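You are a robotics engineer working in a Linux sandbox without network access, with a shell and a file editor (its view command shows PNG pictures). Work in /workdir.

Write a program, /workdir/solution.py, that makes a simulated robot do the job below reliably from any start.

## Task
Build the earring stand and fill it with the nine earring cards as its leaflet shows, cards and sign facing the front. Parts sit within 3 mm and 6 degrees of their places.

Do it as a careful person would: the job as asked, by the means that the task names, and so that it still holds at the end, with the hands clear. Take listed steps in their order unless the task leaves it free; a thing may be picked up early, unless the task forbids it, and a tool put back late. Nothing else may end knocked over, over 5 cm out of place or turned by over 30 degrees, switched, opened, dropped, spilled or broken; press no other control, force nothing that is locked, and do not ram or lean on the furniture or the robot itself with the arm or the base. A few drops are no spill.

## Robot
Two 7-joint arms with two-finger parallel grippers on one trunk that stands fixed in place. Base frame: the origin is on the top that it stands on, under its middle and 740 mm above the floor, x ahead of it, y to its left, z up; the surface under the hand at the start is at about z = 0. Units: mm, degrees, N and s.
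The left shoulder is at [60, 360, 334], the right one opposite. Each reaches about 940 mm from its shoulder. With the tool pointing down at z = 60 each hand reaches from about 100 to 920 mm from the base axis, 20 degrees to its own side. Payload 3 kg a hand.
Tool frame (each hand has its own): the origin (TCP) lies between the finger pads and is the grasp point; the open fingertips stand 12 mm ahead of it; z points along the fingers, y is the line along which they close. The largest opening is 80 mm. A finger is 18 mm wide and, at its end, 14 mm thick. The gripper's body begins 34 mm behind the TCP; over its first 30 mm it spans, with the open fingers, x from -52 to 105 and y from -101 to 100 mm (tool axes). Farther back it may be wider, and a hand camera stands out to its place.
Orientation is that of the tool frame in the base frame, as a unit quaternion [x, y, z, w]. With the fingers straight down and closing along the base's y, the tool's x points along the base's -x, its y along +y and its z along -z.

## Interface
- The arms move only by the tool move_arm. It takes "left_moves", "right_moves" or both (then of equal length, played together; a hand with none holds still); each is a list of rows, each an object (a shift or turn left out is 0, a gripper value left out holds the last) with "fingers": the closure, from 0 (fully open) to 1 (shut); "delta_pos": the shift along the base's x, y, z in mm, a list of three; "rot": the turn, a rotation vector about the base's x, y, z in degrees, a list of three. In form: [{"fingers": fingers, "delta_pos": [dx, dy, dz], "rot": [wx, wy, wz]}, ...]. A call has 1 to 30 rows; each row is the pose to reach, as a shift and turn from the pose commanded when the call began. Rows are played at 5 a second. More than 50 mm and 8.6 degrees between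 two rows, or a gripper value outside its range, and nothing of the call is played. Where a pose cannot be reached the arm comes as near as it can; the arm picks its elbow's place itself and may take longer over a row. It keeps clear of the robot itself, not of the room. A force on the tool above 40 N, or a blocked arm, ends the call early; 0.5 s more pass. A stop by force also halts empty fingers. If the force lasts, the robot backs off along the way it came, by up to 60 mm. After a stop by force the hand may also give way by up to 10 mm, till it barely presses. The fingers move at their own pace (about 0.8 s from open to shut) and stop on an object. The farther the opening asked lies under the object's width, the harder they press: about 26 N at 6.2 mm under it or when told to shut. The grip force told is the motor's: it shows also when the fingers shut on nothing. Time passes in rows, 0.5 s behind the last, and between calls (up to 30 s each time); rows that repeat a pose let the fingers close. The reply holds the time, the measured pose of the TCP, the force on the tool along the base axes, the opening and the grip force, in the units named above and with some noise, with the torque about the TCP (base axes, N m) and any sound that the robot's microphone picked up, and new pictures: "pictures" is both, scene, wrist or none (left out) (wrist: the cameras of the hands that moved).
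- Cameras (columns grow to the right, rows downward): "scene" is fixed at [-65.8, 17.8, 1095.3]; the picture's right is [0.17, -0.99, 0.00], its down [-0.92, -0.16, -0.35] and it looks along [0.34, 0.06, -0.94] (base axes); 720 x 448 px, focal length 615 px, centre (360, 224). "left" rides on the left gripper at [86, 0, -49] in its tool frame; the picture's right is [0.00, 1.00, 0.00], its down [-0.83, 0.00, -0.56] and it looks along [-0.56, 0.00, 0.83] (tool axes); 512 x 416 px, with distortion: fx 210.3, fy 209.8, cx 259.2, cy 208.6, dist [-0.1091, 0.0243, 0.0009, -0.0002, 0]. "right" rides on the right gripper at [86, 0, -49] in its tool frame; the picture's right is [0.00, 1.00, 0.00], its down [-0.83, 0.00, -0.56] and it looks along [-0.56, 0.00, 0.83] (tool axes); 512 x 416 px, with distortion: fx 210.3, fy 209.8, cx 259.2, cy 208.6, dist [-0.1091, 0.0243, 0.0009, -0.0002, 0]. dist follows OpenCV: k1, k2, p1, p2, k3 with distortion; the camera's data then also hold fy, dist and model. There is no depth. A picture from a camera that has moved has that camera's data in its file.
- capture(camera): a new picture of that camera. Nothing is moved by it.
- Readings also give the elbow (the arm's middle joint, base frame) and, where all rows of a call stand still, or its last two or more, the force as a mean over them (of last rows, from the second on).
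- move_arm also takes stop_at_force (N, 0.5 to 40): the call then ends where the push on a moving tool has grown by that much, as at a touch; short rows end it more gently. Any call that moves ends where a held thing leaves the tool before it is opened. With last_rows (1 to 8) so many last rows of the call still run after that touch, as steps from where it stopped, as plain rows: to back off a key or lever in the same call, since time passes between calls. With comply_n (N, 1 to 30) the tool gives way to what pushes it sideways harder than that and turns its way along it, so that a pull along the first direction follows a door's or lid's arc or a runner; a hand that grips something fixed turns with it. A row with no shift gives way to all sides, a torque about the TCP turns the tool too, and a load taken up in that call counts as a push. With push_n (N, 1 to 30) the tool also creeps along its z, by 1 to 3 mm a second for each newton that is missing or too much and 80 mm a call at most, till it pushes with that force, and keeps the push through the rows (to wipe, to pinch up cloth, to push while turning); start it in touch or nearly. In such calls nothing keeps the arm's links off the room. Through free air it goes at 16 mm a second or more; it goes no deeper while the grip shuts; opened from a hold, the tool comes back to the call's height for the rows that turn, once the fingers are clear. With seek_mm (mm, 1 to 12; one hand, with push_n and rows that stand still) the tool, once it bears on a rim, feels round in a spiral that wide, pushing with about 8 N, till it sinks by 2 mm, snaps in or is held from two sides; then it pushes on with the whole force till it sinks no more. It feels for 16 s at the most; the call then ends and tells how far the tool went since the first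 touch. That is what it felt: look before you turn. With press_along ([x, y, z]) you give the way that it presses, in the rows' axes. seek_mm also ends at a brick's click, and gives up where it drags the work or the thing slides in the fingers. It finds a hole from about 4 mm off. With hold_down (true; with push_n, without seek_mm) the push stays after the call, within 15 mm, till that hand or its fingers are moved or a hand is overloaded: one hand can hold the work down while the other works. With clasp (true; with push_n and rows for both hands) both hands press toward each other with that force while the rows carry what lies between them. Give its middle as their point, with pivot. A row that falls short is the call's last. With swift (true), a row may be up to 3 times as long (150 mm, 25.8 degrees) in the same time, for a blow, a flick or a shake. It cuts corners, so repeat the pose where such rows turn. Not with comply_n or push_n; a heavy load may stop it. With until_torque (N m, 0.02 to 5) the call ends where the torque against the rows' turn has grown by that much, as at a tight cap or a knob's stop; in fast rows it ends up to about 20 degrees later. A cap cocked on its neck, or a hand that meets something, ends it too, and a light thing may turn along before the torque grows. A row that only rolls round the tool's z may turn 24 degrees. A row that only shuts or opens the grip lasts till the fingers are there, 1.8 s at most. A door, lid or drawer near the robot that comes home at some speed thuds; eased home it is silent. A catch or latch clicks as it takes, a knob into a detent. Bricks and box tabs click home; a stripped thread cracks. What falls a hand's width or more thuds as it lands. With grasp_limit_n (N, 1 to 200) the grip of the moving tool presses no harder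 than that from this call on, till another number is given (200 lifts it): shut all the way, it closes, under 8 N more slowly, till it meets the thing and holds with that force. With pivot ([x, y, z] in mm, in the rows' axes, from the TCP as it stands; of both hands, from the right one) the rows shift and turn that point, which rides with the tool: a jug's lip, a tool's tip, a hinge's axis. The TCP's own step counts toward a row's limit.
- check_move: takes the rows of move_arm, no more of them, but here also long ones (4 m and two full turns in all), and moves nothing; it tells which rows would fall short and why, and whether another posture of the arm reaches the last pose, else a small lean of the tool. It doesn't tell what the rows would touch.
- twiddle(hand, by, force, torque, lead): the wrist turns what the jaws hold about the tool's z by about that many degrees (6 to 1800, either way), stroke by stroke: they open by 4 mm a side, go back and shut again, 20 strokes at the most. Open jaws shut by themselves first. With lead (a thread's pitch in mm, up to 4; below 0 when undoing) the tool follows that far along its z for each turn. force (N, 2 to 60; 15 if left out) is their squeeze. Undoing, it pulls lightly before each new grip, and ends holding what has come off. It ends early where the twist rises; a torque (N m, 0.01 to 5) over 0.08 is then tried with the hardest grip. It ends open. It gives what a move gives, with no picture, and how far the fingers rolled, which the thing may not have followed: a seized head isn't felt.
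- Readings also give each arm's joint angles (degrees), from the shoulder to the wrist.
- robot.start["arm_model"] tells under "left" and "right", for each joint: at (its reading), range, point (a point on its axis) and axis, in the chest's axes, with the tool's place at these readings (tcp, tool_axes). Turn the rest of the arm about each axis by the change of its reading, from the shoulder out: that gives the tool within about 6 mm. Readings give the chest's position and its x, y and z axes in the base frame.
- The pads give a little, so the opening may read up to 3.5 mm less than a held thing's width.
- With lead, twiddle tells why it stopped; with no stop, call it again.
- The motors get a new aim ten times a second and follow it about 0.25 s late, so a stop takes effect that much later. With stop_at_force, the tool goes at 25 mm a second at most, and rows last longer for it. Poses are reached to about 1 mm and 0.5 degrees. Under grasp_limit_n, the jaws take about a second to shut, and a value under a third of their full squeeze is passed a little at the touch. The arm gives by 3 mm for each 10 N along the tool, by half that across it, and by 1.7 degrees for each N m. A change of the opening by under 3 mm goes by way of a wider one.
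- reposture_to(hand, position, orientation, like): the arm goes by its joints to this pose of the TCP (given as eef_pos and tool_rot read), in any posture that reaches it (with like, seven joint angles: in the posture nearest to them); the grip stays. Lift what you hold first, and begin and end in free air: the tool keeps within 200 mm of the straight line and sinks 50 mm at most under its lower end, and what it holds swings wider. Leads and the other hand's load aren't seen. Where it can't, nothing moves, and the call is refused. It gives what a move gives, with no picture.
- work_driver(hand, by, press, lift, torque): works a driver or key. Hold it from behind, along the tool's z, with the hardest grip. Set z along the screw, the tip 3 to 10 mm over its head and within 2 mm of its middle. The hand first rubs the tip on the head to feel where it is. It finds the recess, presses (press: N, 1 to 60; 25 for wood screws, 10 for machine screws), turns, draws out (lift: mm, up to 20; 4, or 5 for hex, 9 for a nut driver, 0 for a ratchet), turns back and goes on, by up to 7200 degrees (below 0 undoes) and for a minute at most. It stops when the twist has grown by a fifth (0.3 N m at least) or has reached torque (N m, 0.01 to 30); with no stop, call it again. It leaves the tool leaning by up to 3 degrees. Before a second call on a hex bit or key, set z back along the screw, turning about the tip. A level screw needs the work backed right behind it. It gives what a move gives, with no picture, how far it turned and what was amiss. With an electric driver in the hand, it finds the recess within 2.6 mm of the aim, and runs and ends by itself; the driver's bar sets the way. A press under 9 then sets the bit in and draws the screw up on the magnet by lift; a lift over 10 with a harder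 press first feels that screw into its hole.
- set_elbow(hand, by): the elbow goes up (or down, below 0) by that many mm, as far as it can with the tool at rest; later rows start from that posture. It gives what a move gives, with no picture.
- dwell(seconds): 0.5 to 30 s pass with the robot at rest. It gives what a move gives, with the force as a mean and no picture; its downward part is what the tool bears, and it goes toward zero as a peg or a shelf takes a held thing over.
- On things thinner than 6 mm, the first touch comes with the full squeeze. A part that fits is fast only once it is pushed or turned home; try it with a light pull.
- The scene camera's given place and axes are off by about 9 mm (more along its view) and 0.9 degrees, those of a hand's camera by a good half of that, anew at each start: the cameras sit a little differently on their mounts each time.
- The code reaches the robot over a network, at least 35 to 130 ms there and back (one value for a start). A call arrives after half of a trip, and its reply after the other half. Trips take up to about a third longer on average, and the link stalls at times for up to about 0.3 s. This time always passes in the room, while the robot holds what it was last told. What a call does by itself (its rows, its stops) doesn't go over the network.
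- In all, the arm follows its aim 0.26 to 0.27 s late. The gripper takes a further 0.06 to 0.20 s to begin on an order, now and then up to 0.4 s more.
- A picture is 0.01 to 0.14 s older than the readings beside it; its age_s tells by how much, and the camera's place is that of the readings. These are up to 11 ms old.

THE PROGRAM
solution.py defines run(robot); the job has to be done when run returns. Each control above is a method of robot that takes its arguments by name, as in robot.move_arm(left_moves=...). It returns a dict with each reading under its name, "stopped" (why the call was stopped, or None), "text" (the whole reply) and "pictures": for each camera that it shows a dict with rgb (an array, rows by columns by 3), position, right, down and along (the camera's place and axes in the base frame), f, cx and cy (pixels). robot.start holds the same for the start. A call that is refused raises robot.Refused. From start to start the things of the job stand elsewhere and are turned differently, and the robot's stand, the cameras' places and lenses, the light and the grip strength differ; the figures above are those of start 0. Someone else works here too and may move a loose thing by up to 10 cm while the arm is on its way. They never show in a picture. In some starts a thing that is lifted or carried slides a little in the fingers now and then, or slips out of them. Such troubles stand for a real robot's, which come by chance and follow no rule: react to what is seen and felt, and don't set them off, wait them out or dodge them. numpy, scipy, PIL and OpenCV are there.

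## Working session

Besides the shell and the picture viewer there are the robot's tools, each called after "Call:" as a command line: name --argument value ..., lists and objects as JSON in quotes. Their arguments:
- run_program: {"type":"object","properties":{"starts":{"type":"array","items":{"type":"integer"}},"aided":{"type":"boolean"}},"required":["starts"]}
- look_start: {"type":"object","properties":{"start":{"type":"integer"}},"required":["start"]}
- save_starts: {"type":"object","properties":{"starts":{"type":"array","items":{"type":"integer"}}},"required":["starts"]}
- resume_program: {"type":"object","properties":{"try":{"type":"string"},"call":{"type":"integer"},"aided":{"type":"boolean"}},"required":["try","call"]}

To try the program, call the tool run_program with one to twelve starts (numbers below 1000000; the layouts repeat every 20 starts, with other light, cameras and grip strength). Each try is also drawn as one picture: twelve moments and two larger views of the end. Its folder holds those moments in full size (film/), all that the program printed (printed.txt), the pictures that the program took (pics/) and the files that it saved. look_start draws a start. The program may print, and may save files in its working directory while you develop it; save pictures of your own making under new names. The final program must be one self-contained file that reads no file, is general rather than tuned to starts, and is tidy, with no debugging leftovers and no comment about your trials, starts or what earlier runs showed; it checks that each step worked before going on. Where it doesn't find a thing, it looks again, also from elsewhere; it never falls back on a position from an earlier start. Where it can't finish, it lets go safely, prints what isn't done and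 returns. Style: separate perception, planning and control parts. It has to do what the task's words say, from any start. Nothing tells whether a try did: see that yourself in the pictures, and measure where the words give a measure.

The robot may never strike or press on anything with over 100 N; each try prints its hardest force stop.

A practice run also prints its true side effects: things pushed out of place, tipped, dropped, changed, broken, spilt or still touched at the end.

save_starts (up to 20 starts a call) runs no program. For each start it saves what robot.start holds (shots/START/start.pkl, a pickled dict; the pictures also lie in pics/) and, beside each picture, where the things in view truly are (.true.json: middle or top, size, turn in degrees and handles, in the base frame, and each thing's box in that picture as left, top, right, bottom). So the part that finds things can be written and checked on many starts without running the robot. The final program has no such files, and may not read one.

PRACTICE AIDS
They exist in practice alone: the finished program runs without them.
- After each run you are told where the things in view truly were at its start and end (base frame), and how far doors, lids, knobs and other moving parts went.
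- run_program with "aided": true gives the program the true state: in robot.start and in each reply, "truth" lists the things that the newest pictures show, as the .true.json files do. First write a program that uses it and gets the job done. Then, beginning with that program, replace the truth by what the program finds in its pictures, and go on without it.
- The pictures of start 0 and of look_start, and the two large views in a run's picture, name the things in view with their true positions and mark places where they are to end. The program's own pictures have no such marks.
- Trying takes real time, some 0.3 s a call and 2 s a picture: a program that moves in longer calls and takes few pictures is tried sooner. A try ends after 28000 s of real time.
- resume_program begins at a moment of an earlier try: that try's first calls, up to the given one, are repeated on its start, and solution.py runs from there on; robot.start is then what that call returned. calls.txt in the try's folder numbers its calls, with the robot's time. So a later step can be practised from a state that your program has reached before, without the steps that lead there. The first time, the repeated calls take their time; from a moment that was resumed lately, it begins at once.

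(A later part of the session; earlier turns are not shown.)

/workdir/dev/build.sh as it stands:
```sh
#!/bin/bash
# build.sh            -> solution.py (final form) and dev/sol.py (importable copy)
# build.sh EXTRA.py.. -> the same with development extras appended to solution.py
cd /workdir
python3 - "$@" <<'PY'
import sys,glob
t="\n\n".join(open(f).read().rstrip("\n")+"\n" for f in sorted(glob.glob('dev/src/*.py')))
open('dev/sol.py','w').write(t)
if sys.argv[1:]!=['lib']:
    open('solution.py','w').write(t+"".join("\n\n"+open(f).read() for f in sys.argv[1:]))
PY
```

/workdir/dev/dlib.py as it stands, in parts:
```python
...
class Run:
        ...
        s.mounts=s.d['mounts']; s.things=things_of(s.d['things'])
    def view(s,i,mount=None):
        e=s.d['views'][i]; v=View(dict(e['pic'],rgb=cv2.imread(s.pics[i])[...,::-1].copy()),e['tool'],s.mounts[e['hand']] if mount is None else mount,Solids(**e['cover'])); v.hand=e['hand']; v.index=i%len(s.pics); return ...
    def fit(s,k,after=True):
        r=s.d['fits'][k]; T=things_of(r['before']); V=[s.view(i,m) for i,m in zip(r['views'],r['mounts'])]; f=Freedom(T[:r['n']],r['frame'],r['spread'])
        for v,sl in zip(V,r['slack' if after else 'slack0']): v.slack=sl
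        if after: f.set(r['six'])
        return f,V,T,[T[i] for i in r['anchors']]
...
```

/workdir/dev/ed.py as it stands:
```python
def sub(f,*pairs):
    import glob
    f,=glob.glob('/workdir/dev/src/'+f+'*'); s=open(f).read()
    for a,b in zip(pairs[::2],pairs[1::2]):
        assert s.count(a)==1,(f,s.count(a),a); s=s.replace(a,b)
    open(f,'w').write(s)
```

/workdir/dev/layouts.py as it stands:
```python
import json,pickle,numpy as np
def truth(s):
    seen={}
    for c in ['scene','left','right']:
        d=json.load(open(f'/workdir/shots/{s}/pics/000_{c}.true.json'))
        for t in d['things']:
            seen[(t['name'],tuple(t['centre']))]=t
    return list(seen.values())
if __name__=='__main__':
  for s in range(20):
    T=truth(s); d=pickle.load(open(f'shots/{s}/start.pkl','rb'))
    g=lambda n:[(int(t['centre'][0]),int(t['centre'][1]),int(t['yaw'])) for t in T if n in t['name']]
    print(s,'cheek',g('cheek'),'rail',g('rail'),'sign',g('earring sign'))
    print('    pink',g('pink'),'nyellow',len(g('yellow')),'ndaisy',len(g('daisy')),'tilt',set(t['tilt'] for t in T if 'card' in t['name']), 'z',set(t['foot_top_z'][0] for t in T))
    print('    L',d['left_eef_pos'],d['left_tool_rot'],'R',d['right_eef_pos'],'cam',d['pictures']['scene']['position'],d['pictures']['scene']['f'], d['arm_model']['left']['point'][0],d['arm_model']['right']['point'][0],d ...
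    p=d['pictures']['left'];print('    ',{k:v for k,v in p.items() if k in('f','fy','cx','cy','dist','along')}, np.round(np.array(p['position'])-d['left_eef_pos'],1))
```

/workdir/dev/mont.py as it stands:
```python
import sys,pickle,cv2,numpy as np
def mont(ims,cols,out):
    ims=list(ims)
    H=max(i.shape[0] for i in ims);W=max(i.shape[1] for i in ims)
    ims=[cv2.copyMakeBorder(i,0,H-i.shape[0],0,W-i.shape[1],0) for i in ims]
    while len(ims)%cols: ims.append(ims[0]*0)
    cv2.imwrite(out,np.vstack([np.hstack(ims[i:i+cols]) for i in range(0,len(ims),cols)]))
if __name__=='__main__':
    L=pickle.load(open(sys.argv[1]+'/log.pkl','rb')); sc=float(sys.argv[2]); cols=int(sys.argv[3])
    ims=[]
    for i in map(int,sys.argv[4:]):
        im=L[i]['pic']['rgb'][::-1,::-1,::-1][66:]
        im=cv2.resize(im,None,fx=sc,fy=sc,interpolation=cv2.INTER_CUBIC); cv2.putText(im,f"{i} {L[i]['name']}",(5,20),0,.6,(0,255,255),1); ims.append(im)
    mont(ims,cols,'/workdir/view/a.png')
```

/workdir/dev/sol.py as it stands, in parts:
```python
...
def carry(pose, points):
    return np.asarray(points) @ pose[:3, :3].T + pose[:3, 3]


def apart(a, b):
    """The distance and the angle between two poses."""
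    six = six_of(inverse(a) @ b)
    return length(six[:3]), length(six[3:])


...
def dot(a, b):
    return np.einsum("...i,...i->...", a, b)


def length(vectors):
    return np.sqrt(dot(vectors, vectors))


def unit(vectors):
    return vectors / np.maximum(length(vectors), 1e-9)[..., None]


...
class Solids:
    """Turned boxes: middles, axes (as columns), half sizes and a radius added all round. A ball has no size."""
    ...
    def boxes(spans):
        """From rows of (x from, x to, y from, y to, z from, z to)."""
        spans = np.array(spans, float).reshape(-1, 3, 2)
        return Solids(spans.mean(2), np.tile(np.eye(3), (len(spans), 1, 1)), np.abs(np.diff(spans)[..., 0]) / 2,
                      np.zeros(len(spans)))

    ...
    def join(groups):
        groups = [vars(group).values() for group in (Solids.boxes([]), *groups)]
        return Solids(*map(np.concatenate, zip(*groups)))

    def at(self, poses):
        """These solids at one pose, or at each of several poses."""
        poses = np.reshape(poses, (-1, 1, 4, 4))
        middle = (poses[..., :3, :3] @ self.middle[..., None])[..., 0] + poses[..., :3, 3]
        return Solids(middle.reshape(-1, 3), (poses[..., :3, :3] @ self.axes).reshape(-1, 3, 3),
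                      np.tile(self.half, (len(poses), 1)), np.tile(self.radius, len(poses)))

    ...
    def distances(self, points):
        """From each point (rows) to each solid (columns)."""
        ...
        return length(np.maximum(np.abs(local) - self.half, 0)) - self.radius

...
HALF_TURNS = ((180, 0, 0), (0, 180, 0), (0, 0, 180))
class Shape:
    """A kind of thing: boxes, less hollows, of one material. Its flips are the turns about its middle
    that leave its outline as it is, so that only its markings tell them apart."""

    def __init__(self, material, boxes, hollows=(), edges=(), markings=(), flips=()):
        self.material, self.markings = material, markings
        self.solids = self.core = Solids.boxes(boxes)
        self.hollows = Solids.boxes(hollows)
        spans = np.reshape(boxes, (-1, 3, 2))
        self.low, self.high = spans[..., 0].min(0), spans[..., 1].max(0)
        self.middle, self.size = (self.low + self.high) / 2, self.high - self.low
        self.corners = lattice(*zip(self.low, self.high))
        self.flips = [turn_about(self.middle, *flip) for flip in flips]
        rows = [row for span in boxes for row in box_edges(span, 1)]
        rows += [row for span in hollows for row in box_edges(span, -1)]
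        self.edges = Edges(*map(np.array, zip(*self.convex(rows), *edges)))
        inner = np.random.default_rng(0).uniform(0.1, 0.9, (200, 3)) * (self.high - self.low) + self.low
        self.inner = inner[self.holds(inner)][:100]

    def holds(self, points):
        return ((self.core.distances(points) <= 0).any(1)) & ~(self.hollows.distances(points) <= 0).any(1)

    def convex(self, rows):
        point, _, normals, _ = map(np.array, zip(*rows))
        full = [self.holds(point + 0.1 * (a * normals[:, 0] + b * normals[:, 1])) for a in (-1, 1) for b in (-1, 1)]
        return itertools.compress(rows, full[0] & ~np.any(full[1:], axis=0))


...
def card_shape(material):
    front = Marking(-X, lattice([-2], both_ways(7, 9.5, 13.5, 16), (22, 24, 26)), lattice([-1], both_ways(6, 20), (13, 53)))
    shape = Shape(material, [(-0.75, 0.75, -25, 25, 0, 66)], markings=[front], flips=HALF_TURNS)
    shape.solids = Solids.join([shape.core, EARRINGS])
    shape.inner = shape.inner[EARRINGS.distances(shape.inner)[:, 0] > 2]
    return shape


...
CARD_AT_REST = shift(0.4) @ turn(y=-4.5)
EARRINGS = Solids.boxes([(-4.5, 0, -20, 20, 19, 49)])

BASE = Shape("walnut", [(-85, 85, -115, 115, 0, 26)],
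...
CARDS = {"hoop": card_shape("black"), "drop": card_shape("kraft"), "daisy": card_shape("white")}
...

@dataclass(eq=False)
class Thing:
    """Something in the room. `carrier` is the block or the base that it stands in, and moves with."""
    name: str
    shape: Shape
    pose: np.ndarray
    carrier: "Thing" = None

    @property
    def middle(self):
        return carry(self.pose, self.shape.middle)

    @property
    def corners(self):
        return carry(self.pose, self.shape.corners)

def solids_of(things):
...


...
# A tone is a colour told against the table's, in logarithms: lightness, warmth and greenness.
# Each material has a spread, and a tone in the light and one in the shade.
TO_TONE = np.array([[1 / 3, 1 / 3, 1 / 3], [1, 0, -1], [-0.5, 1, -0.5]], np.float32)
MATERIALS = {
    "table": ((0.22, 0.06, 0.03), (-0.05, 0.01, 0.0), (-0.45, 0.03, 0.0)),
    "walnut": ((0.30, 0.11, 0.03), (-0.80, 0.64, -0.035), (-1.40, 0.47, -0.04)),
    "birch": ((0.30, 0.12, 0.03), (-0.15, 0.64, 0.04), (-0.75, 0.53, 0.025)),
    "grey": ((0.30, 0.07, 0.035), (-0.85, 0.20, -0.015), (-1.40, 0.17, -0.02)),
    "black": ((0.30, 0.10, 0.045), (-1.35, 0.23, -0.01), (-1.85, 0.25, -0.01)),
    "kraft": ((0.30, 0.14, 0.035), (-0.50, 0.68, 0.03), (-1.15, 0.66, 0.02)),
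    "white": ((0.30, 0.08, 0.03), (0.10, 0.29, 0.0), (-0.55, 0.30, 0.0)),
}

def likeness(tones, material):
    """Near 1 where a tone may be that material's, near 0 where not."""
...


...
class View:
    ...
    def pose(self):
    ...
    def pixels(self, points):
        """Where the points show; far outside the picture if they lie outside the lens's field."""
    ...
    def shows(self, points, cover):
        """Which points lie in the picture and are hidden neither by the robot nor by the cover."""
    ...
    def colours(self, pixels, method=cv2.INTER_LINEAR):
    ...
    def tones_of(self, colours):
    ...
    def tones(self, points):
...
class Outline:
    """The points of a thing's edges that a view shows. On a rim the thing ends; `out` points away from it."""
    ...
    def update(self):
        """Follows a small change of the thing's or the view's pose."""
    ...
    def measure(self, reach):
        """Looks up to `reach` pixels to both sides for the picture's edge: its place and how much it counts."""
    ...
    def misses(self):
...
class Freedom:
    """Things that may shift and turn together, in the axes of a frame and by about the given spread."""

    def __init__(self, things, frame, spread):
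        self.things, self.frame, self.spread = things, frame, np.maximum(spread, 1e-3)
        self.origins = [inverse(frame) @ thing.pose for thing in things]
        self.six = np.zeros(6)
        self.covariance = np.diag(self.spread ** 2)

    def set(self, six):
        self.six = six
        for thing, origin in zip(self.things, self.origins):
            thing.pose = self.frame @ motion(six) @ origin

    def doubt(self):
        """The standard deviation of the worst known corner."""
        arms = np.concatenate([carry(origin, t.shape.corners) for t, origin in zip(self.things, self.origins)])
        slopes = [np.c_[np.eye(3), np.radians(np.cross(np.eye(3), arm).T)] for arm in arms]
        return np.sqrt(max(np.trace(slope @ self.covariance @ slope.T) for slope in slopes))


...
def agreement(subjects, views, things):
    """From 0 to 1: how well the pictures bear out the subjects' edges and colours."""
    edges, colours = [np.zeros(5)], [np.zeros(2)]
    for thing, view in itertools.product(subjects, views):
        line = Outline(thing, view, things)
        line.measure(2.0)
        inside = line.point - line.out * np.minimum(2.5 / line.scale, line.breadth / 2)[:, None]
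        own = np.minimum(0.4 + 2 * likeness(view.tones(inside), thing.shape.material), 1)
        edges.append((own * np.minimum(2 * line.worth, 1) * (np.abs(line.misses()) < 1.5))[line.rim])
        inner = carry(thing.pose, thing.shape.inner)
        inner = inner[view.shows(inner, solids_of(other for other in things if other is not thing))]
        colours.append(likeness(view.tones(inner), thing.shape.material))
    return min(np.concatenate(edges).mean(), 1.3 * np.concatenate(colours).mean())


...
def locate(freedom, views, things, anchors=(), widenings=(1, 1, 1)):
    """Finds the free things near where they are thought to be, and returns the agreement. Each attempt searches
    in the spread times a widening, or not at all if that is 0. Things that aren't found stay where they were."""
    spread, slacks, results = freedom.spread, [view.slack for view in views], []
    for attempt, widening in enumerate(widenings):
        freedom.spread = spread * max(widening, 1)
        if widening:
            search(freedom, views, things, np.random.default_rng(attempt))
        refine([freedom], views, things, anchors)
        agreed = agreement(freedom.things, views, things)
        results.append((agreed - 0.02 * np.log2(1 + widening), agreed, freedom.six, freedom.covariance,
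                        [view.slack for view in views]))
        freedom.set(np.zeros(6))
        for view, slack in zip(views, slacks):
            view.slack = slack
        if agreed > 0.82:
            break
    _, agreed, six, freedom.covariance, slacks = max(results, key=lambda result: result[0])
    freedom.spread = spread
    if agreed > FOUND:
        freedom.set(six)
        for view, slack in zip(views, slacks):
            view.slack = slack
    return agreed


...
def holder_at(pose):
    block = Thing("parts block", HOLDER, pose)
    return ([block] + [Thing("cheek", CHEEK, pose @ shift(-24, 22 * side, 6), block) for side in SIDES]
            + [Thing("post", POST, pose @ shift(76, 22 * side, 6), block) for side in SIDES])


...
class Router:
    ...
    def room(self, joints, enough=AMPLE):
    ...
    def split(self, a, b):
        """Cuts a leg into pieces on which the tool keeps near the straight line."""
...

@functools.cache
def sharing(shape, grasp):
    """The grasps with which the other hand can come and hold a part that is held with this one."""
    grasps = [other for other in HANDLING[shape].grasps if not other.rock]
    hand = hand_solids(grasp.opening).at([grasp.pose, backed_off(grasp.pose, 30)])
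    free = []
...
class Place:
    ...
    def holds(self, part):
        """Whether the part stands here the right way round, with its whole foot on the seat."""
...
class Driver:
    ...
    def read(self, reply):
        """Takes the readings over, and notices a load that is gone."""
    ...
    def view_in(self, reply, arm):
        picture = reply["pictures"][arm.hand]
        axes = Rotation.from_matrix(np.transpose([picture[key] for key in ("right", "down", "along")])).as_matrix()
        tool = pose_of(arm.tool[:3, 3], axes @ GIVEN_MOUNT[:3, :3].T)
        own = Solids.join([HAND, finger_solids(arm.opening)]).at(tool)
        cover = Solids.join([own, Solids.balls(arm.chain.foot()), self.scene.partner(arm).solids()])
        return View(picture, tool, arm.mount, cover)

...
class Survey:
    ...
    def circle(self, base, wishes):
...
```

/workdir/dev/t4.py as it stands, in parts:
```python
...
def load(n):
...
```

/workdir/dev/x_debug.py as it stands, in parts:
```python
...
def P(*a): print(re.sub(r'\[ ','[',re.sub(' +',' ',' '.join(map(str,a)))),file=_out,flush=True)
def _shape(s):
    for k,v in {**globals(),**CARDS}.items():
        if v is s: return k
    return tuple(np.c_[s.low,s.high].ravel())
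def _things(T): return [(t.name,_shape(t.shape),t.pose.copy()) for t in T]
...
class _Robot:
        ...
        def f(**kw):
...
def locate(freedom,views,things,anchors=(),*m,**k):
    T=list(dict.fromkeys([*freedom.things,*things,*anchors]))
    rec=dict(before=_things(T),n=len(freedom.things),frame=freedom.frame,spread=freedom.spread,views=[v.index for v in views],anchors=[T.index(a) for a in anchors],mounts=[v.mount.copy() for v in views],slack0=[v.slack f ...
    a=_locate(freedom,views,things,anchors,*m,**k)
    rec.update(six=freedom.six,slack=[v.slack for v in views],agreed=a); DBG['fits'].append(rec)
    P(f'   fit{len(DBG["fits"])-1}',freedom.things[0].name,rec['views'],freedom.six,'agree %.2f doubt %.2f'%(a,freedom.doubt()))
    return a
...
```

View /workdir/view/a.png

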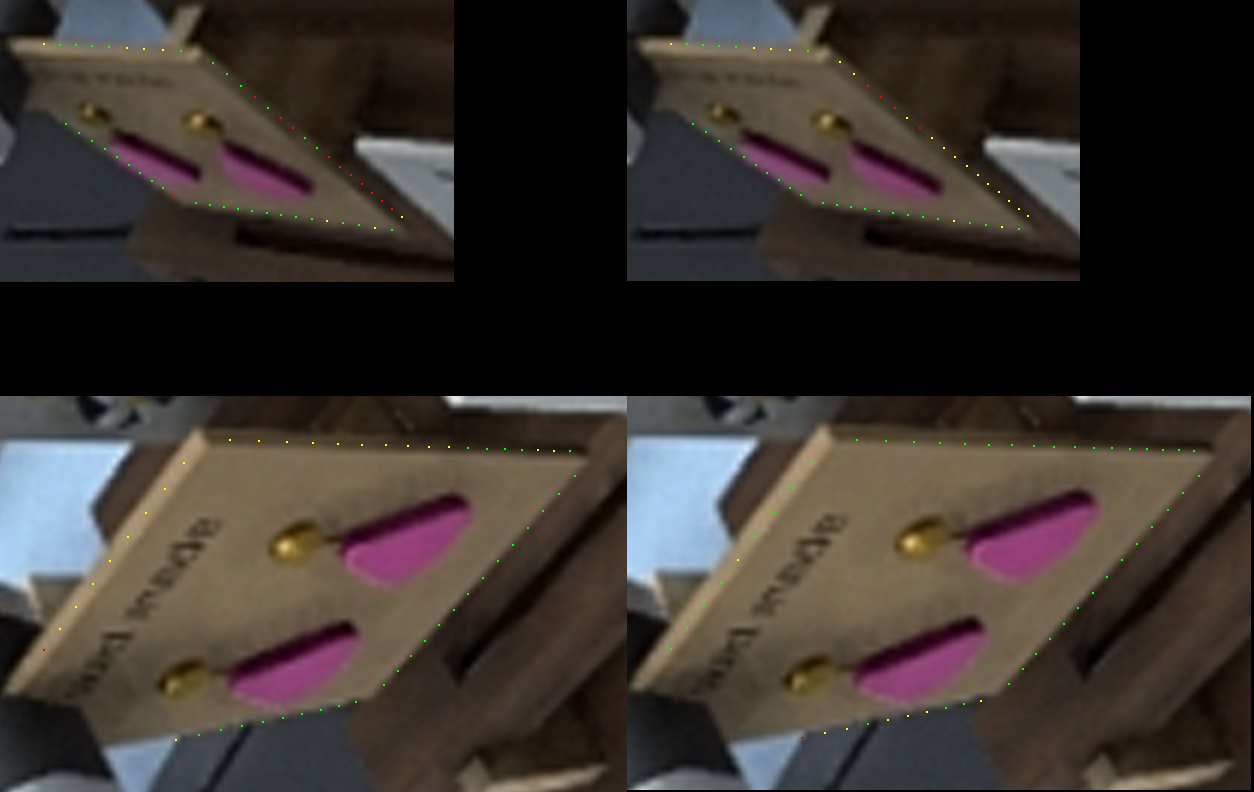

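```bash
cd /workdir && cat > dev/c1.py <<'E'
from dlib import *
import warnings; warnings.simplefilter('ignore')
rows=[]; VI={}
for d in sorted(glob.glob('/workdir/runs/*/dbg.pkl')):
    n='%d_%s'%(int(d.split('/')[-2][:3]),d.split('/')[-2].split('start')[1])
    if int(n.split('_')[0]) not in (13,16,17,19,24): continue
    try: r=Run(n)
    except Exception as e: print(n,e); continue
    seen=set()
    for k,fr in list(enumerate(r.d['fits']))[::-1]:
        if fr['agreed']<.3 or all((i,fr['before'][0][0]) in seen for i in fr['views']): continue
        try: f,V,T,A=r.fit(k)
        except Exception as e: print(n,k,e); break
        for v in V:
            if (n,v.index) not in VI: VI[n,v.index]=(v.hand,v.picture['rgb'][4::8,4::8].copy(),v.table_colour)
            for t in f.things:
                key=(v.index,t.name) if t is f.things[0] else (v.index,t.name,tuple(t.middle.round(-1)))
                if key in seen: continue
                seen.add(key)
                l=Outline(t,v,T)
                if l.rim.sum()<15: continue
                l.measure(2.); e=(np.minimum(2*l.worth,1)*(abs(l.misses())<1.5))[l.rim].mean()
                inner=carry(t.pose,t.shape.inner); inner=inner[v.shows(inner,solids_of(o for o in T if o is not t))]
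                if e>.8 and len(inner)>8:
                    ray=v.pose[:3,3]-t.middle
                    rows.append(dict(run=n,view=v.index,name=t.name,mat=t.shape.material,logs=np.log(v.colours(v.pixels(inner))+10),face=dot(unit(ray),t.pose[:3,0]),dist=length(ray)))
    print(n,len(rows),end='; ',flush=True)
pickle.dump((rows,VI),open('/workdir/dev/colours.pkl','wb'))
E
time dev/py dev/c1.py
```

```text
13_10 49; 13_11 'mounts'
13_12 108; 13_13 156; 13_14 209; 13_15 262; 13_16 314; 13_17 366; 13_18 418; 16_1 535; 16_11 613; 16_3 678; 16_4 979; 16_6 1049; 16_9 1132; 17_10 1540; 17_16 1765; 17_17 2306; 17_19 2442; 17_21 2565; 17_26 3141; 17_3 3635; 17_31 3737; 17_4 4174; 17_5 4232; 17_8 4660; 17_9 4772; 19_19 4825; 24_40 5235; 24_42 5376; 24_43 5846; 24_51 6250; 24_54 7189; 24_57 7607; 
real	0m53.266s
user	0m49.760s
sys	0m0.747s
```

```bash
cd /workdir && cat > dev/c2.py <<'E'
from dlib import *
rows,VI=pickle.load(open('/workdir/dev/colours.pkl','rb'))
first={}
for (n,i),(h,im,tc) in sorted(VI.items(),key=lambda e:e[0][1]): first.setdefault((n,h),[]).append(tc)
first={k:np.median(v[:3],0) for k,v in first.items()}
def refs(n,i):
    h,im,tc=VI[n,i]; c=first[n,h]; logs=np.log(im.reshape(-1,3)+10.); t=(logs-c)@TO_TONE.T
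    m=(np.abs(t[:,1])<.09)&(np.abs(t[:,2])<.04)
    p=lambda q:np.percentile(np.r_[t[m,0],np.zeros(10)],q)
    return dict(cur=tc,const=c,half=c+(tc-c).mean()/2,p50=c+p(50),p85=c+p(85),p95=c+p(95),hp85=c+.6*p(85),mean=c+0.5*(logs.mean()-4.75),nmean=c-0.3*(logs.mean()-4.75))
R={k:refs(*k) for k in VI}
if __name__=='__main__':
  for mat in ('walnut','birch','black','kraft','white','grey'):
    rr=[r for r in rows if r['mat']==mat and ('card' not in r['name'] or mat=='grey' or abs(r['face'])>.45)]
    print(mat,len(rr),end=': ')
    for key in R[next(iter(R))]:
        t=np.array([np.median((r['logs']-R[r['run'],r['view']][key])@TO_TONE.T,0) for r in rr])
        print(key,'%.2f/%.2f'%(t[:,0].std(),np.diff(np.percentile(t[:,0],(1,99)))[0]),end=' ')
        if key in('cur','const'): print('w%.3f'%t[:,1].std(),end=' ')
    print()
E
dev/py dev/c2.py
```

```text
walnut 2831: cur 0.25/1.21 w0.074 const 0.28/1.23 w0.076 half 0.25/1.14 p50 0.25/1.20 p85 0.25/1.12 p95 0.25/1.10 hp85 0.25/1.11 mean 0.27/1.21 nmean 0.30/1.32 
birch 1721: cur 0.29/1.28 w0.080 const 0.27/1.31 w0.081 half 0.27/1.27 p50 0.29/1.28 p85 0.29/1.29 p95 0.29/1.32 hp85 0.28/1.28 mean 0.26/1.26 nmean 0.29/1.38 
black 414: cur 0.25/1.00 w0.047 const 0.24/1.11 w0.048 half 0.23/1.03 p50 0.24/1.00 p85 0.23/1.04 p95 0.23/1.04 hp85 0.22/1.05 mean 0.24/1.15 nmean 0.25/1.15 
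kraft 314: cur 0.25/1.16 w0.051 const 0.21/1.06 w0.050 half 0.22/1.01 p50 0.23/1.12 p85 0.23/1.10 p95 0.23/1.09 hp85 0.21/1.03 mean 0.21/1.03 nmean 0.23/1.10 
white 231: cur 0.23/1.15 w0.053 const 0.21/1.02 w0.052 half 0.21/0.97 p50 0.23/1.14 p85 0.24/1.20 p95 0.23/1.16 hp85 0.22/1.10 mean 0.22/1.03 nmean 0.22/1.05 
grey 290: cur 0.20/0.89 w0.095 const 0.23/1.04 w0.094 half 0.21/0.87 p50 0.20/0.89 p85 0.20/0.89 p95 0.20/0.89 hp85 0.21/0.90 mean 0.21/0.93 nmean 0.25/1.19 
```

```bash
cd /workdir && dev/py - <<'E'
from c2 import *
ims=[]
for ax,sc,off in ((1,300,0.1),(2,1200,.15)):
  for mat in ('walnut','birch','kraft','black','grey','white'):
    im=np.full((340,330,3),255,np.uint8); P=lambda t:(int((t[0]+2.4)*100),int(330-(t[ax]+off)*sc))
    for x in np.arange(-2,1,.5): cv2.line(im,P((x,-1,-1)),P((x,2,2)),(225,)*3); cv2.putText(im,'%g'%x,(P((x,0,0))[0]-8,336),0,.35,(0,0,0))
    for y in (np.arange(0,1,.2) if ax==1 else np.arange(-.1,.11,.05)): cv2.line(im,P((-3,y,y)),P((3,y,y)),(225,)*3); cv2.putText(im,'%.2f'%y,(0,P((0,y,y))[1]),0,.35,(0,0,0))
    for r in rows:
        if r['mat']==mat and ('card' not in r['name'] or mat=='grey' or abs(r['face'])>.45):
            t=np.median((r['logs']-R[r['run'],r['view']]['half'])@TO_TONE.T,0)
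            c={'base':(0,0,200),'rail':(200,0,0),'cheek':(0,0,200),'post':(200,0,0),'sign':(0,160,0),'parts block':(200,0,0)}.get(r['name'],(0,0,200) if r['face']<0 else (200,0,0))
            cv2.circle(im,P(t),1,c,-1)
    sp,*ms=MATERIALS[mat]
    for m in ms: cv2.ellipse(im,P(m),(int(sp[0]*158),int(sp[ax]*1.58*sc)),0,0,360,(0,0,0))
    cv2.putText(im,mat,(40,14),0,.5,(0,0,0)); ims.append(im)
mont(ims,6,'/workdir/view/a.png')
E
```

```text
(no output)
```

View /workdir/view/a.png

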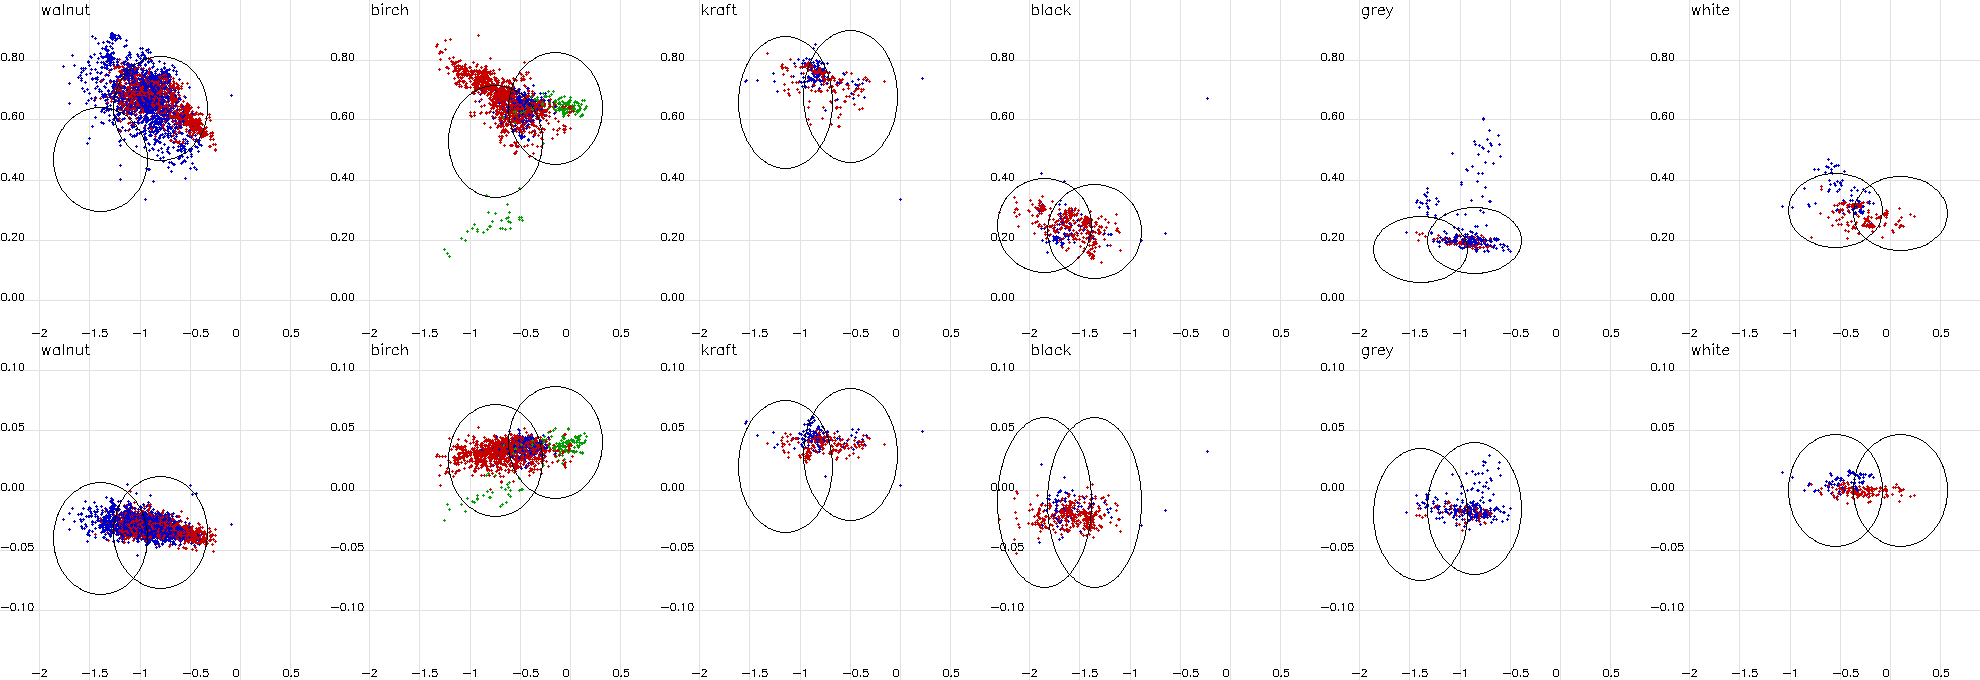

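```bash
cd /workdir && dev/py - <<'E'
from c2 import *
D={}
for r in rows:
    if 'card' not in r['name'] or r['mat']=='grey' or abs(r['face'])>.6:
        if r['name']=='sign' and r['face']<0 or r['name']=='card block':continue
        D.setdefault(r['name'],[]).append((r['logs']-R[r['run'],r['view']]['half'])@TO_TONE.T)
tb=[]
for k,(h,im,tc) in list(VI.items())[::3]:
    t=(np.log(im.reshape(-1,3)[::7]+10.)-R[k]['half'])@TO_TONE.T; tb.append(t[t[:,1]<.09])
D['table']=tb
D={k:np.concatenate(v) for k,v in D.items()}
print(np.percentile(D['table'],(1,5,25,50,75,95,99),axis=0).T)
def tab():
    print(' '*12,*['%6s'%m for m in MATERIALS])
    for k,t in D.items(): print('%12s'%k,*['%6.2f'%likeness(t,m).mean() for m in MATERIALS])
tab()
MATERIALS.update({
    "walnut": ((0.30, 0.11, 0.028), (-0.55, 0.58, -0.037), (-0.9, 0.67, -0.032), (-1.3, 0.76, -0.028),(-1.40, 0.52, -0.035)),
    "birch": ((0.30, 0.11, 0.028), (-0.10, 0.64, 0.04), (-0.55, 0.60, 0.033),(-0.95,0.73,0.03)),
    "grey": ((0.30, 0.07, 0.03), (-0.8, 0.20, -0.017), (-1.30, 0.20, -0.015)),
    "black": ((0.30, 0.10, 0.04), (-1.35, 0.23, -0.02), (-1.85, 0.28, -0.02)),
    "kraft": ((0.30, 0.12, 0.03), (-0.50, 0.70, 0.04), (-1.0, 0.74, 0.04)),
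    "white": ((0.30, 0.08, 0.03), (0.05, 0.27, 0.0), (-0.5, 0.32, 0.003))})
tab()
E
```

```text
[[-1.28 -0.56 -0.18 -0.02  0.09  0.23  0.3 ]
 [-0.03 -0.02 -0.    0.01  0.02  0.05  0.08]
 [-0.03 -0.01 -0.01 -0.    0.    0.01  0.02]]
              table walnut  birch   grey  black  kraft  white
        base   0.00   0.77   0.10   0.00   0.00   0.31   0.01
        rail   0.00   0.64   0.09   0.00   0.01   0.32   0.01
 parts block   0.01   0.11   0.12   0.63   0.39   0.11   0.25
        sign   0.00   0.02   0.96   0.00   0.00   0.58   0.00
  daisy card   0.00   0.02   0.11   0.14   0.04   0.03   0.90
       cheek   0.00   0.08   0.72   0.00   0.00   0.91   0.01
        post   0.00   0.06   0.84   0.00   0.00   0.93   0.01
   hoop card   0.00   0.06   0.01   0.53   0.70   0.01   0.12
   drop card   0.00   0.06   0.37   0.00   0.00   0.82   0.01
       table   0.92   0.00   0.00   0.01   0.01   0.00   0.01
              table walnut  birch   grey  black  kraft  whiteTraceback (most recent call last):
  File "<stdin>", line 24, in <module>
  File "<stdin>", line 15, in tab
  File "/workdir/dev/sol.py", line 385, in likeness
    lit, shaded = ((tones - mean) / spread for mean in means)
    ^^^^^^^^^^^
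ValueError: too many values to unpack (expected 2)
```

```bash
cd /workdir && cp -r dev/src dev/src_024 && dev/py - <<'E'
from ed import sub
sub('20','''# Each material has a spread, and a tone in the light and one in the shade.''','''# Each material has a spread, and its tones from full light to deep shade.''',
'''    "walnut": ((0.30, 0.11, 0.03), (-0.80, 0.64, -0.035), (-1.40, 0.47, -0.04)),
    "birch": ((0.30, 0.12, 0.03), (-0.15, 0.64, 0.04), (-0.75, 0.53, 0.025)),
    "grey": ((0.30, 0.07, 0.035), (-0.85, 0.20, -0.015), (-1.40, 0.17, -0.02)),
    "black": ((0.30, 0.10, 0.045), (-1.35, 0.23, -0.01), (-1.85, 0.25, -0.01)),
    "kraft": ((0.30, 0.14, 0.035), (-0.50, 0.68, 0.03), (-1.15, 0.66, 0.02)),
    "white": ((0.30, 0.08, 0.03), (0.10, 0.29, 0.0), (-0.55, 0.30, 0.0)),
''','''    "walnut": ((0.30, 0.11, 0.028), (-0.65, 0.61, -0.036), (-1.20, 0.74, -0.03), (-1.35, 0.52, -0.035)),
    "birch": ((0.30, 0.11, 0.028), (-0.10, 0.64, 0.04), (-0.58, 0.58, 0.032), (-0.95, 0.73, 0.03)),
    "grey": ((0.30, 0.07, 0.035), (-0.85, 0.20, -0.015), (-1.35, 0.19, -0.02)),
    "black": ((0.30, 0.10, 0.045), (-1.40, 0.23, -0.02), (-1.90, 0.28, -0.02)),
    "kraft": ((0.30, 0.13, 0.032), (-0.50, 0.70, 0.04), (-1.05, 0.72, 0.035)),
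    "white": ((0.30, 0.08, 0.03), (0.08, 0.28, 0.0), (-0.52, 0.32, 0.0)),
''',
'''    lit, shaded = ((tones - mean) / spread for mean in means)
    return 1 / (1 + (np.minimum(dot(lit, lit), dot(shaded, shaded)) / 2.5) ** 3)
''','''    misses = ((tones - mean) / spread for mean in means)
    return 1 / (1 + (np.min([dot(miss, miss) for miss in misses], axis=0) / 2.5) ** 3)
''',
'''@dataclass(eq=False)
class View:
    """A picture of a hand camera. All views of one camera share its mount, which is refined in place;
    `slack` takes up what is left of this view's pose error, and `cover` is the robot as it stood."""
    picture: dict
    tool: np.ndarray
    mount: np.ndarray
    cover: Solids
    slack: np.ndarray = field(default_factory=shift)

    def __post_init__(self):
        logs = np.log(self.picture["rgb"][::4, ::4].reshape(-1, 3) + np.float32(10))
        blueness = logs[:, 2] - logs[:, 0]
        self.table_colour = np.median(logs[blueness > np.percentile(blueness, 97) - 0.07], axis=0)
''','''def table_colour_in(picture):
    """The logarithm of the table's colour. The table is the bluest thing in the room."""
    logs = np.log(picture["rgb"][::4, ::4].reshape(-1, 3) + np.float32(10))
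    blueness = logs[:, 2] - logs[:, 0]
    return np.median(logs[blueness > np.percentile(blueness, 97) - 0.07], axis=0)


@dataclass(eq=False)
class View:
    """A picture of a hand camera. All views of one camera share its mount, which is refined in place;
    `slack` takes up what is left of this view's pose error, and `cover` is the robot as it stood.
    `table_colour` is given as that camera usually shows it, and is then adapted to the picture's exposure."""
    picture: dict
    tool: np.ndarray
    mount: np.ndarray
    cover: Solids
    table_colour: np.ndarray
    slack: np.ndarray = field(default_factory=shift)

    def __post_init__(self):
        lighter = np.mean(table_colour_in(self.picture) - self.table_colour)
        self.table_colour = self.table_colour + np.clip(lighter / 2, -0.15, 0.3)
''')
sub('40','''        return View(picture, tool, arm.mount, cover)''','''        return View(picture, tool, arm.mount, cover, table_colour_in(self.robot.start["pictures"][arm.hand]))''')
sub('10','''    that leave its outline as it is, so that only its markings tell them apart."""

    def __init__(self, material, boxes, hollows=(), edges=(), markings=(), flips=()):
        self.material, self.markings = material, markings
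        self.solids = self.core = Solids.boxes(boxes)
        self.hollows = Solids.boxes(hollows)
''','''    that leave its outline as it is, so that only its markings tell them apart. Its trim has other colours."""

    def __init__(self, material, boxes, hollows=(), edges=(), markings=(), flips=(), trim=()):
        self.material, self.markings = material, markings
        self.core, self.hollows, self.trim = map(Solids.boxes, (boxes, hollows, trim))
        self.solids = Solids.join([self.core, self.trim])
''',
'''    shape = Shape(material, [(-0.75, 0.75, -25, 25, 0, 66)], markings=[front], flips=HALF_TURNS)
    shape.solids = Solids.join([shape.core, EARRINGS])
    shape.inner = shape.inner[EARRINGS.distances(shape.inner)[:, 0] > 2]
    return shape
''','''    return Shape(material, [(-0.75, 0.75, -25, 25, 0, 66)], markings=[front], flips=HALF_TURNS, trim=[(-4.5, 0, -20, 20, 19, 49)])
''','''        self.inner = inner[self.holds(inner)][:100]''','''        self.inner = inner[self.holds(inner) & (self.trim.distances(inner) > 2).all(1)][:100]''',
'''EARRINGS = Solids.boxes([(-4.5, 0, -20, 20, 19, 49)])
''','',
'''             flips=HALF_TURNS)
CARDS''','''             flips=HALF_TURNS, trim=[(-11.1, -11, -74, 74, 3, 33)])
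CARDS''')
sub('21','''    edges, colours = [np.zeros(5)], [np.zeros(2)]
    for thing, view in itertools.product(subjects, views):
        line = Outline(thing, view, things)
        line.measure(2.0)
        inside = line.point - line.out * np.minimum(2.5 / line.scale, line.breadth / 2)[:, None]
        own = np.minimum(0.4 + 2 * likeness(view.tones(inside), thing.shape.material), 1)
        edges.append((own * np.minimum(2 * line.worth, 1) * (np.abs(line.misses()) < 1.5))[line.rim])
        inner = carry(thing.pose, thing.shape.inner)
        inner = inner[view.shows(inner, solids_of(other for other in things if other is not thing))]
        colours.append(likeness(view.tones(inner), thing.shape.material))
    return min(np.concatenate(edges).mean(), 1.3 * np.concatenate(colours).mean())
''','''    edges, colours, weights = [np.zeros(5)], [0.5], [1.0]
    for thing, view in itertools.product(subjects, views):
        shape, line = thing.shape, Outline(thing, view, things)
        line.measure(2.0)
        inside = line.point - line.out * np.minimum(2.5 / line.scale, line.breadth / 2)[:, None]
        own = np.minimum(0.4 + 2 * likeness(view.tones(inside), shape.material), 1)
        edges.append((own * np.minimum(2 * line.worth, 1) * np.clip(2 - np.abs(line.misses()), 0, 1))[line.rim])
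        cover = Solids.join([solids_of(other for other in things if other is not thing), shape.trim.at(thing.pose)])
        inner = carry(thing.pose, shape.inner)
        pixels = view.pixels(inner[view.shows(inner, cover)])
        if len(pixels) > 3:
            colours.append(likeness(view.tones_of(view.colours(pixels)), shape.material).mean())
            weights.append(len(pixels) * min(np.linalg.eigvalsh(np.cov(pixels.T))[0] / 20 + 0.05, 1))
    return min(np.concatenate(edges).mean(), 1.3 * np.average(colours, weights=weights))
''','''    """From 0 to 1: how well the pictures bear out the subjects' edges and colours."""''',
'''    """From 0 to 1: how well the pictures bear out the subjects' edges and colours.
    The colour of what shows only as a thin strip counts little."""''',
'''    """Things that may shift and turn together, in the axes of a frame and by about the given spread."""

    def __init__(self, things, frame, spread):
        self.things, self.frame, self.spread = things, frame, np.maximum(spread, 1e-3)
''','''    """Things that may shift and turn together, in the axes of a frame and by about the given spread.
    `loose` tells in which of these six ways they may also have gone much farther."""

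    def __init__(self, things, frame, spread, loose=1):
        self.things, self.frame, self.spread, self.loose = things, frame, np.maximum(spread, 1e-3), np.array(loose)
''','''        freedom.spread = spread * max(widening, 1)''','''        freedom.spread = spread * np.maximum(widening * freedom.loose, 1)''')
s=open('/workdir/dev/dlib.py').read()
s=s.replace("Solids(**e['cover'])); v.hand=e['hand']; v.index","Solids(**e['cover']),s.tc(e['hand'])); v.hand=e['hand']; v.index")
s=s.replace("    def view(s,i,mount=None):","""    @functools.cache
    def tc(s,h):
        f=glob.glob(s.dir+f'/pics/000_{h}.png') or [s.pics[next(i for i,e in enumerate(s.d['views']) if e['hand']==h)]]
        return table_colour_in(dict(rgb=cv2.imread(f[0])[...,::-1]))
    def view(s,i,mount=None):""")
s=s.replace("r['frame'],r['spread'])","r['frame'],r['spread'],r.get('loose',1))")
open('/workdir/dev/dlib.py','w').write(s)
s=open('/workdir/dev/x_debug.py').read()
s=s.replace("spread=freedom.spread,","spread=freedom.spread,loose=freedom.loose,")
open('/workdir/dev/x_debug.py','w').write(s)
E
grep -n EARRINGS dev/src/*; ls runs/024_start40/pics | head -4; dev/build.sh lib
cat > dev/b1.py <<'E'
# held fits against the truth
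from dlib import *
import warnings; warnings.simplefilter('ignore')
from multiprocessing import Pool
def err(t,tr):
    c=carry(t.pose,t.shape.middle-(1.6*X if 'card' in t.name else 0)); q=min(tr,key=lambda e:length(np.array(e['centre'])-c)); return c-q['centre']
VAR=eval(sys.argv[2])
def one(n):
    r=Run(n); TR=dict(r.d['truth']); out=[]; last=None
    for k,fr in enumerate(r.d['fits']):
        if fr['frame'][2,2]>.6 or fr['n']!=1 or fr['before'][0][0]=='base' or not any(np.allclose(fr['frame'][:3,3],r.d['views'][i]['tool'][:3,3],atol=.5) for i in fr['views']): continue
        key=(fr['before'][0][0],tuple((fr['before'][0][2][:3,3]/25).round()))
        if key==last: continue
        last=key; tr=[e for i in fr['views'] for e in TR.get(i,[])]
        if not tr: continue
        row=[]
        for sp,lo in VAR:
            f,V,T,A=r.fit(k,False); t=f.things[0]; e0=err(t,tr); f=Freedom([t],f.frame,sp,lo); a=locate(f,V,T,A,(0,2,6,14,14)); row.append((a,err(t,tr),f.six,f.doubt()))
        if length(e0)<30: out.append((n,k,t.name,e0,row))
    return out
if __name__=='__main__':
    with Pool(2) as p: O=sum(p.map(one,sys.argv[1].split(),1),[])
    print(len(O),'before',np.percentile([length(o[3]) for o in O],(50,90,97,100)))
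    for i,v in enumerate(VAR): print(v,np.percentile([length(o[4][i][1]) for o in O],(50,90,97,100)),'agree',np.percentile([o[4][i][0] for o in O],(0,3,10,50)))
    for o in O:
        if max(length(x[1]) for x in o[4])>1.9 or min(x[0] for x in o[4])<.6: print(*o[:3],o[3].round(1),*['| %.2f %s d%.1f'%(x[0],x[1].round(1),x[3]) for x in o[4]])
E
time dev/py dev/b1.py "24_40 24_43 24_51 24_54 24_57 17_10 17_17 17_26 17_3 17_4 17_8 16_4" "[((0.7,0.04,0.7,0.06,0.5,0.06),1),((0.7,0.15,0.7,0.3,0.5,0.3),(1,0,1,0,1,0)),((0.7,0.25,0.7,0.6,0.5,0.6),(1,0,1,0,1,0))]"
```

```text
000_left.json
000_left.png
000_right.json
000_right.png
179 before [ 0.7   2.93  5.21 29.46]
((0.7, 0.04, 0.7, 0.06, 0.5, 0.06), 1) [0.71 1.37 2.94 3.38] agree [0.38 0.71 0.77 0.87]
((0.7, 0.15, 0.7, 0.3, 0.5, 0.3), (1, 0, 1, 0, 1, 0)) [0.71 1.25 3.02 3.59] agree [0.38 0.71 0.76 0.88]
((0.7, 0.25, 0.7, 0.6, 0.5, 0.6), (1, 0, 1, 0, 1, 0)) [ 0.7   1.19  3.12 12.89] agree [0.38 0.7  0.77 0.88]
24_51 97 hoop card [ 2.8 -0.3 12.6] | 0.55 [ 0.3 -0.2  0.1] d3.6 | 0.56 [ 0.3 -0.3 -0.5] d3.3 | 0.52 [ 2.8 -0.3 12.6] d3.2
24_54 123 drop card [0.5 0.9 0.2] | 0.77 [-0.3  2.7 -1.6] d1.3 | 0.76 [-0.2  2.8 -1.8] d1.3 | 0.71 [0.2 1.1 0.3] d1.1
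24_54 135 drop card [ 1.   2.3 -1.9] | 0.89 [ 1.   2.4 -2. ] d0.6 | 0.89 [ 1.   2.4 -2. ] d0.6 | 0.88 [ 1.   2.4 -2. ] d0.7
24_54 138 drop card [ 1.2  2.1 -2.5] | 0.85 [ 1.2  2.1 -2.4] d0.6 | 0.85 [ 1.2  2.1 -2.4] d0.6 | 0.85 [ 1.2  2.1 -2.4] d0.7
24_54 144 drop card [ 1.2  2.7 -2.1] | 0.88 [ 1.2  2.5 -1.9] d0.5 | 0.88 [ 1.2  2.5 -1.9] d0.6 | 0.88 [ 1.2  2.4 -1.9] d0.6
24_54 147 drop card [ 0.2  1.8 -2.3] | 0.85 [ 0.2  1.9 -2.3] d0.5 | 0.85 [ 0.2  1.9 -2.3] d0.6 | 0.85 [ 0.2  1.9 -2.3] d0.6
24_54 177 drop card [ 0.7  1.6 -2.8] | 0.86 [ 0.6  1.  -2.5] d0.6 | 0.84 [ 0.7  0.8 -2.6] d0.7 | 0.82 [ 0.7  0.7 -2.7] d0.7
24_54 183 drop card [ 0.3  3.1 -3. ] | 0.82 [ 0.2  2.3 -2.4] d0.6 | 0.84 [ 0.4  2.5 -2.5] d0.6 | 0.82 [ 0.5  2.6 -2.6] d0.7
24_54 186 drop card [ 0.3  2.  -2.1] | 0.87 [ 0.3  2.  -2.1] d0.5 | 0.87 [ 0.4  2.  -2.2] d0.6 | 0.87 [ 0.4  2.1 -2.2] d0.6
24_54 189 drop card [ 0.4  2.8 -2.1] | 0.85 [ 0.4  2.1 -1.7] d0.6 | 0.85 [ 0.4  2.1 -1.8] d0.7 | 0.84 [ 0.5  2.1 -1.8] d0.7
24_54 192 drop card [ 0.5  1.7 -1.7] | 0.85 [ 0.5  0.9 -1.4] d0.6 | 0.85 [ 0.6  0.9 -1.5] d0.7 | 0.84 [ 0.6  0.9 -1.6] d0.7
24_54 195 drop card [ 1.1  2.3 -2.5] | 0.84 [ 1.1  1.7 -2. ] d0.6 | 0.85 [ 1.2  1.8 -2.1] d0.7 | 0.86 [ 1.3  1.9 -2.2] d0.7
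24_54 198 drop card [ 0.5  0.7 -2.2] | 0.84 [ 0.5  0.4 -1.9] d0.6 | 0.85 [ 0.5  0.4 -2. ] d0.7 | 0.85 [ 0.6  0.4 -2. ] d0.7
24_54 222 drop card [-0.4 -0.3  0.1] | 0.81 [ 0.4  0.5 -2.3] d0.9 | 0.81 [ 0.2  0.1 -1.9] d0.8 | 0.77 [-0.1 -0.2 -1.1] d0.8
24_57 81 hoop card [ 0.3 -1.   0.1] | 0.38 [ 0.3 -1.   0.1] d1.1 | 0.38 [ 0.3 -1.   0.1] d1.2 | 0.38 [ 0.3 -1.   0.1] d1.2
17_10 78 drop card [-0.6 -0.8 -0.3] | 0.78 [ 0.4 -2.4 -1.1] d1.3 | 0.69 [-0.5 -1.1 -0.1] d0.8 | 0.70 [-0.7 -1.1  0.1] d0.8
17_8 99 drop card [-1.1  0.7  5.1] | 0.93 [-0.7  0.5  1.9] d0.9 | 0.91 [-0.6  0.4  1.9] d0.9 | 0.91 [-0.6  0.4  1.9] d0.9
real	1m27.402s
user	2m43.257s
sys	0m1.549s
```

```bash
cd /workdir && sed -n 640,643p runs/024_start54/calls.txt | cut -c1-300; grep -rh "mean" runs/00*/printed.txt | head -5 | cut -c1-250; grep -c . dev/t8.py; cat dev/t8.py; sed -n '/== sign/,$p' runs/024_start51/dbg.txt | head -5 | cut -c1-200; tail -12 runs/024_start54/dbg.txt | cut -c1-250
```

```text
640 1291.0 s dwell
641 1291.0 s capture
642 1292.1 s dwell
643 1292.2 s capture
left_mean force: [-0.14, 0.03, -0.26]
right_mean force: [-0.16, 0.07, -0.27]
left_mean force: [-7.1, 16.32, -0.58]
right_mean force: [11.47, 0.72, -1.64]
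10
from dlib import *
import re
for d in sorted(glob.glob('runs/%s_*'%sys.argv[1])):
    r=None
    for l in open(d+'/dbg.txt'):
        m=re.match(r' NOROUTE \[(.*?)\] (\[.*\]) snap (\d+)',l)
        if not m: continue
        r=r or Run(d[6:8]+'_'+d.split('start')[1]); sc,_,p=r.snap(int(m.group(3))); s=np.array(m.group(1).split(),float); g=np.array(eval(m.group(2)))
        a=min(sc.arms.values(),key=lambda a:np.abs(a.joints-s).max()); R=Router(sc,a); t=time.time(); w=R.route(g)
        print(r.startno,m.group(3),a.hand[0],a.load and a.load.name,s,g,R.room(a.joints)[0].round(),R.room(g)[0].round(),w and len(w),'%.1fs'%(time.time()-t))
== sign call 646 t 1244 snap 68
TROUBLE in advance no hand can bring a part there snap 69
TROUBLE in advance no hand can bring a part there snap 70
TROUBLE in advance no hand can bring a part there snap 71
TROUBLE in advance no hand can bring a part there snap 72
 glide 1119 l TOUCH togo [0.19 5.47 -4.07] off [0.27 0.1 0.17] [0. 0. 0.] F [0.4, 0.0, 0.7] w 1.1
 circle off [0.07 0.6 1.37] F [-0.9, 0.0, 6.8]
 glide 1121 l TOUCH togo [1.2 6.17 -11.41] off [0.34 0.97 0.7 ] [0. 0. 0.] F [1.7, 0.6, 3.8] w 1.1
 LOWER False h 8.7
 fit223 base [189, 190] [0.08 0. -0. -0. -0. -0.02] agree 0.80 doubt 6.12
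 fit224 rail [189, 190] [0. 0. 0. 0. 0. 0.] agree 0.00 doubt 3853.57
 fit225 drop card [189, 190] [-0.98 -0.4 0.63 0.73 -2.2 -0.03] agree 0.83 doubt 0.94
 flips drop card [189, 190] [0.1 0.02 0. 0. ]
REFUSED 1127 move_arm 1886.844677313501 is not a number from -1500 to 1500 None None 0
NOTE set_down left call 1128 t 2101 snap 100
 glide 1137 l TOUCH togo [-0.1 0. -9.78] off [0.1 -0. 0. ] [0. 0. 0.] F [0.0, -0.6, -0.1] w 1.1
END cpu 322 s, 191 views, 1141 calls, t 2131
```

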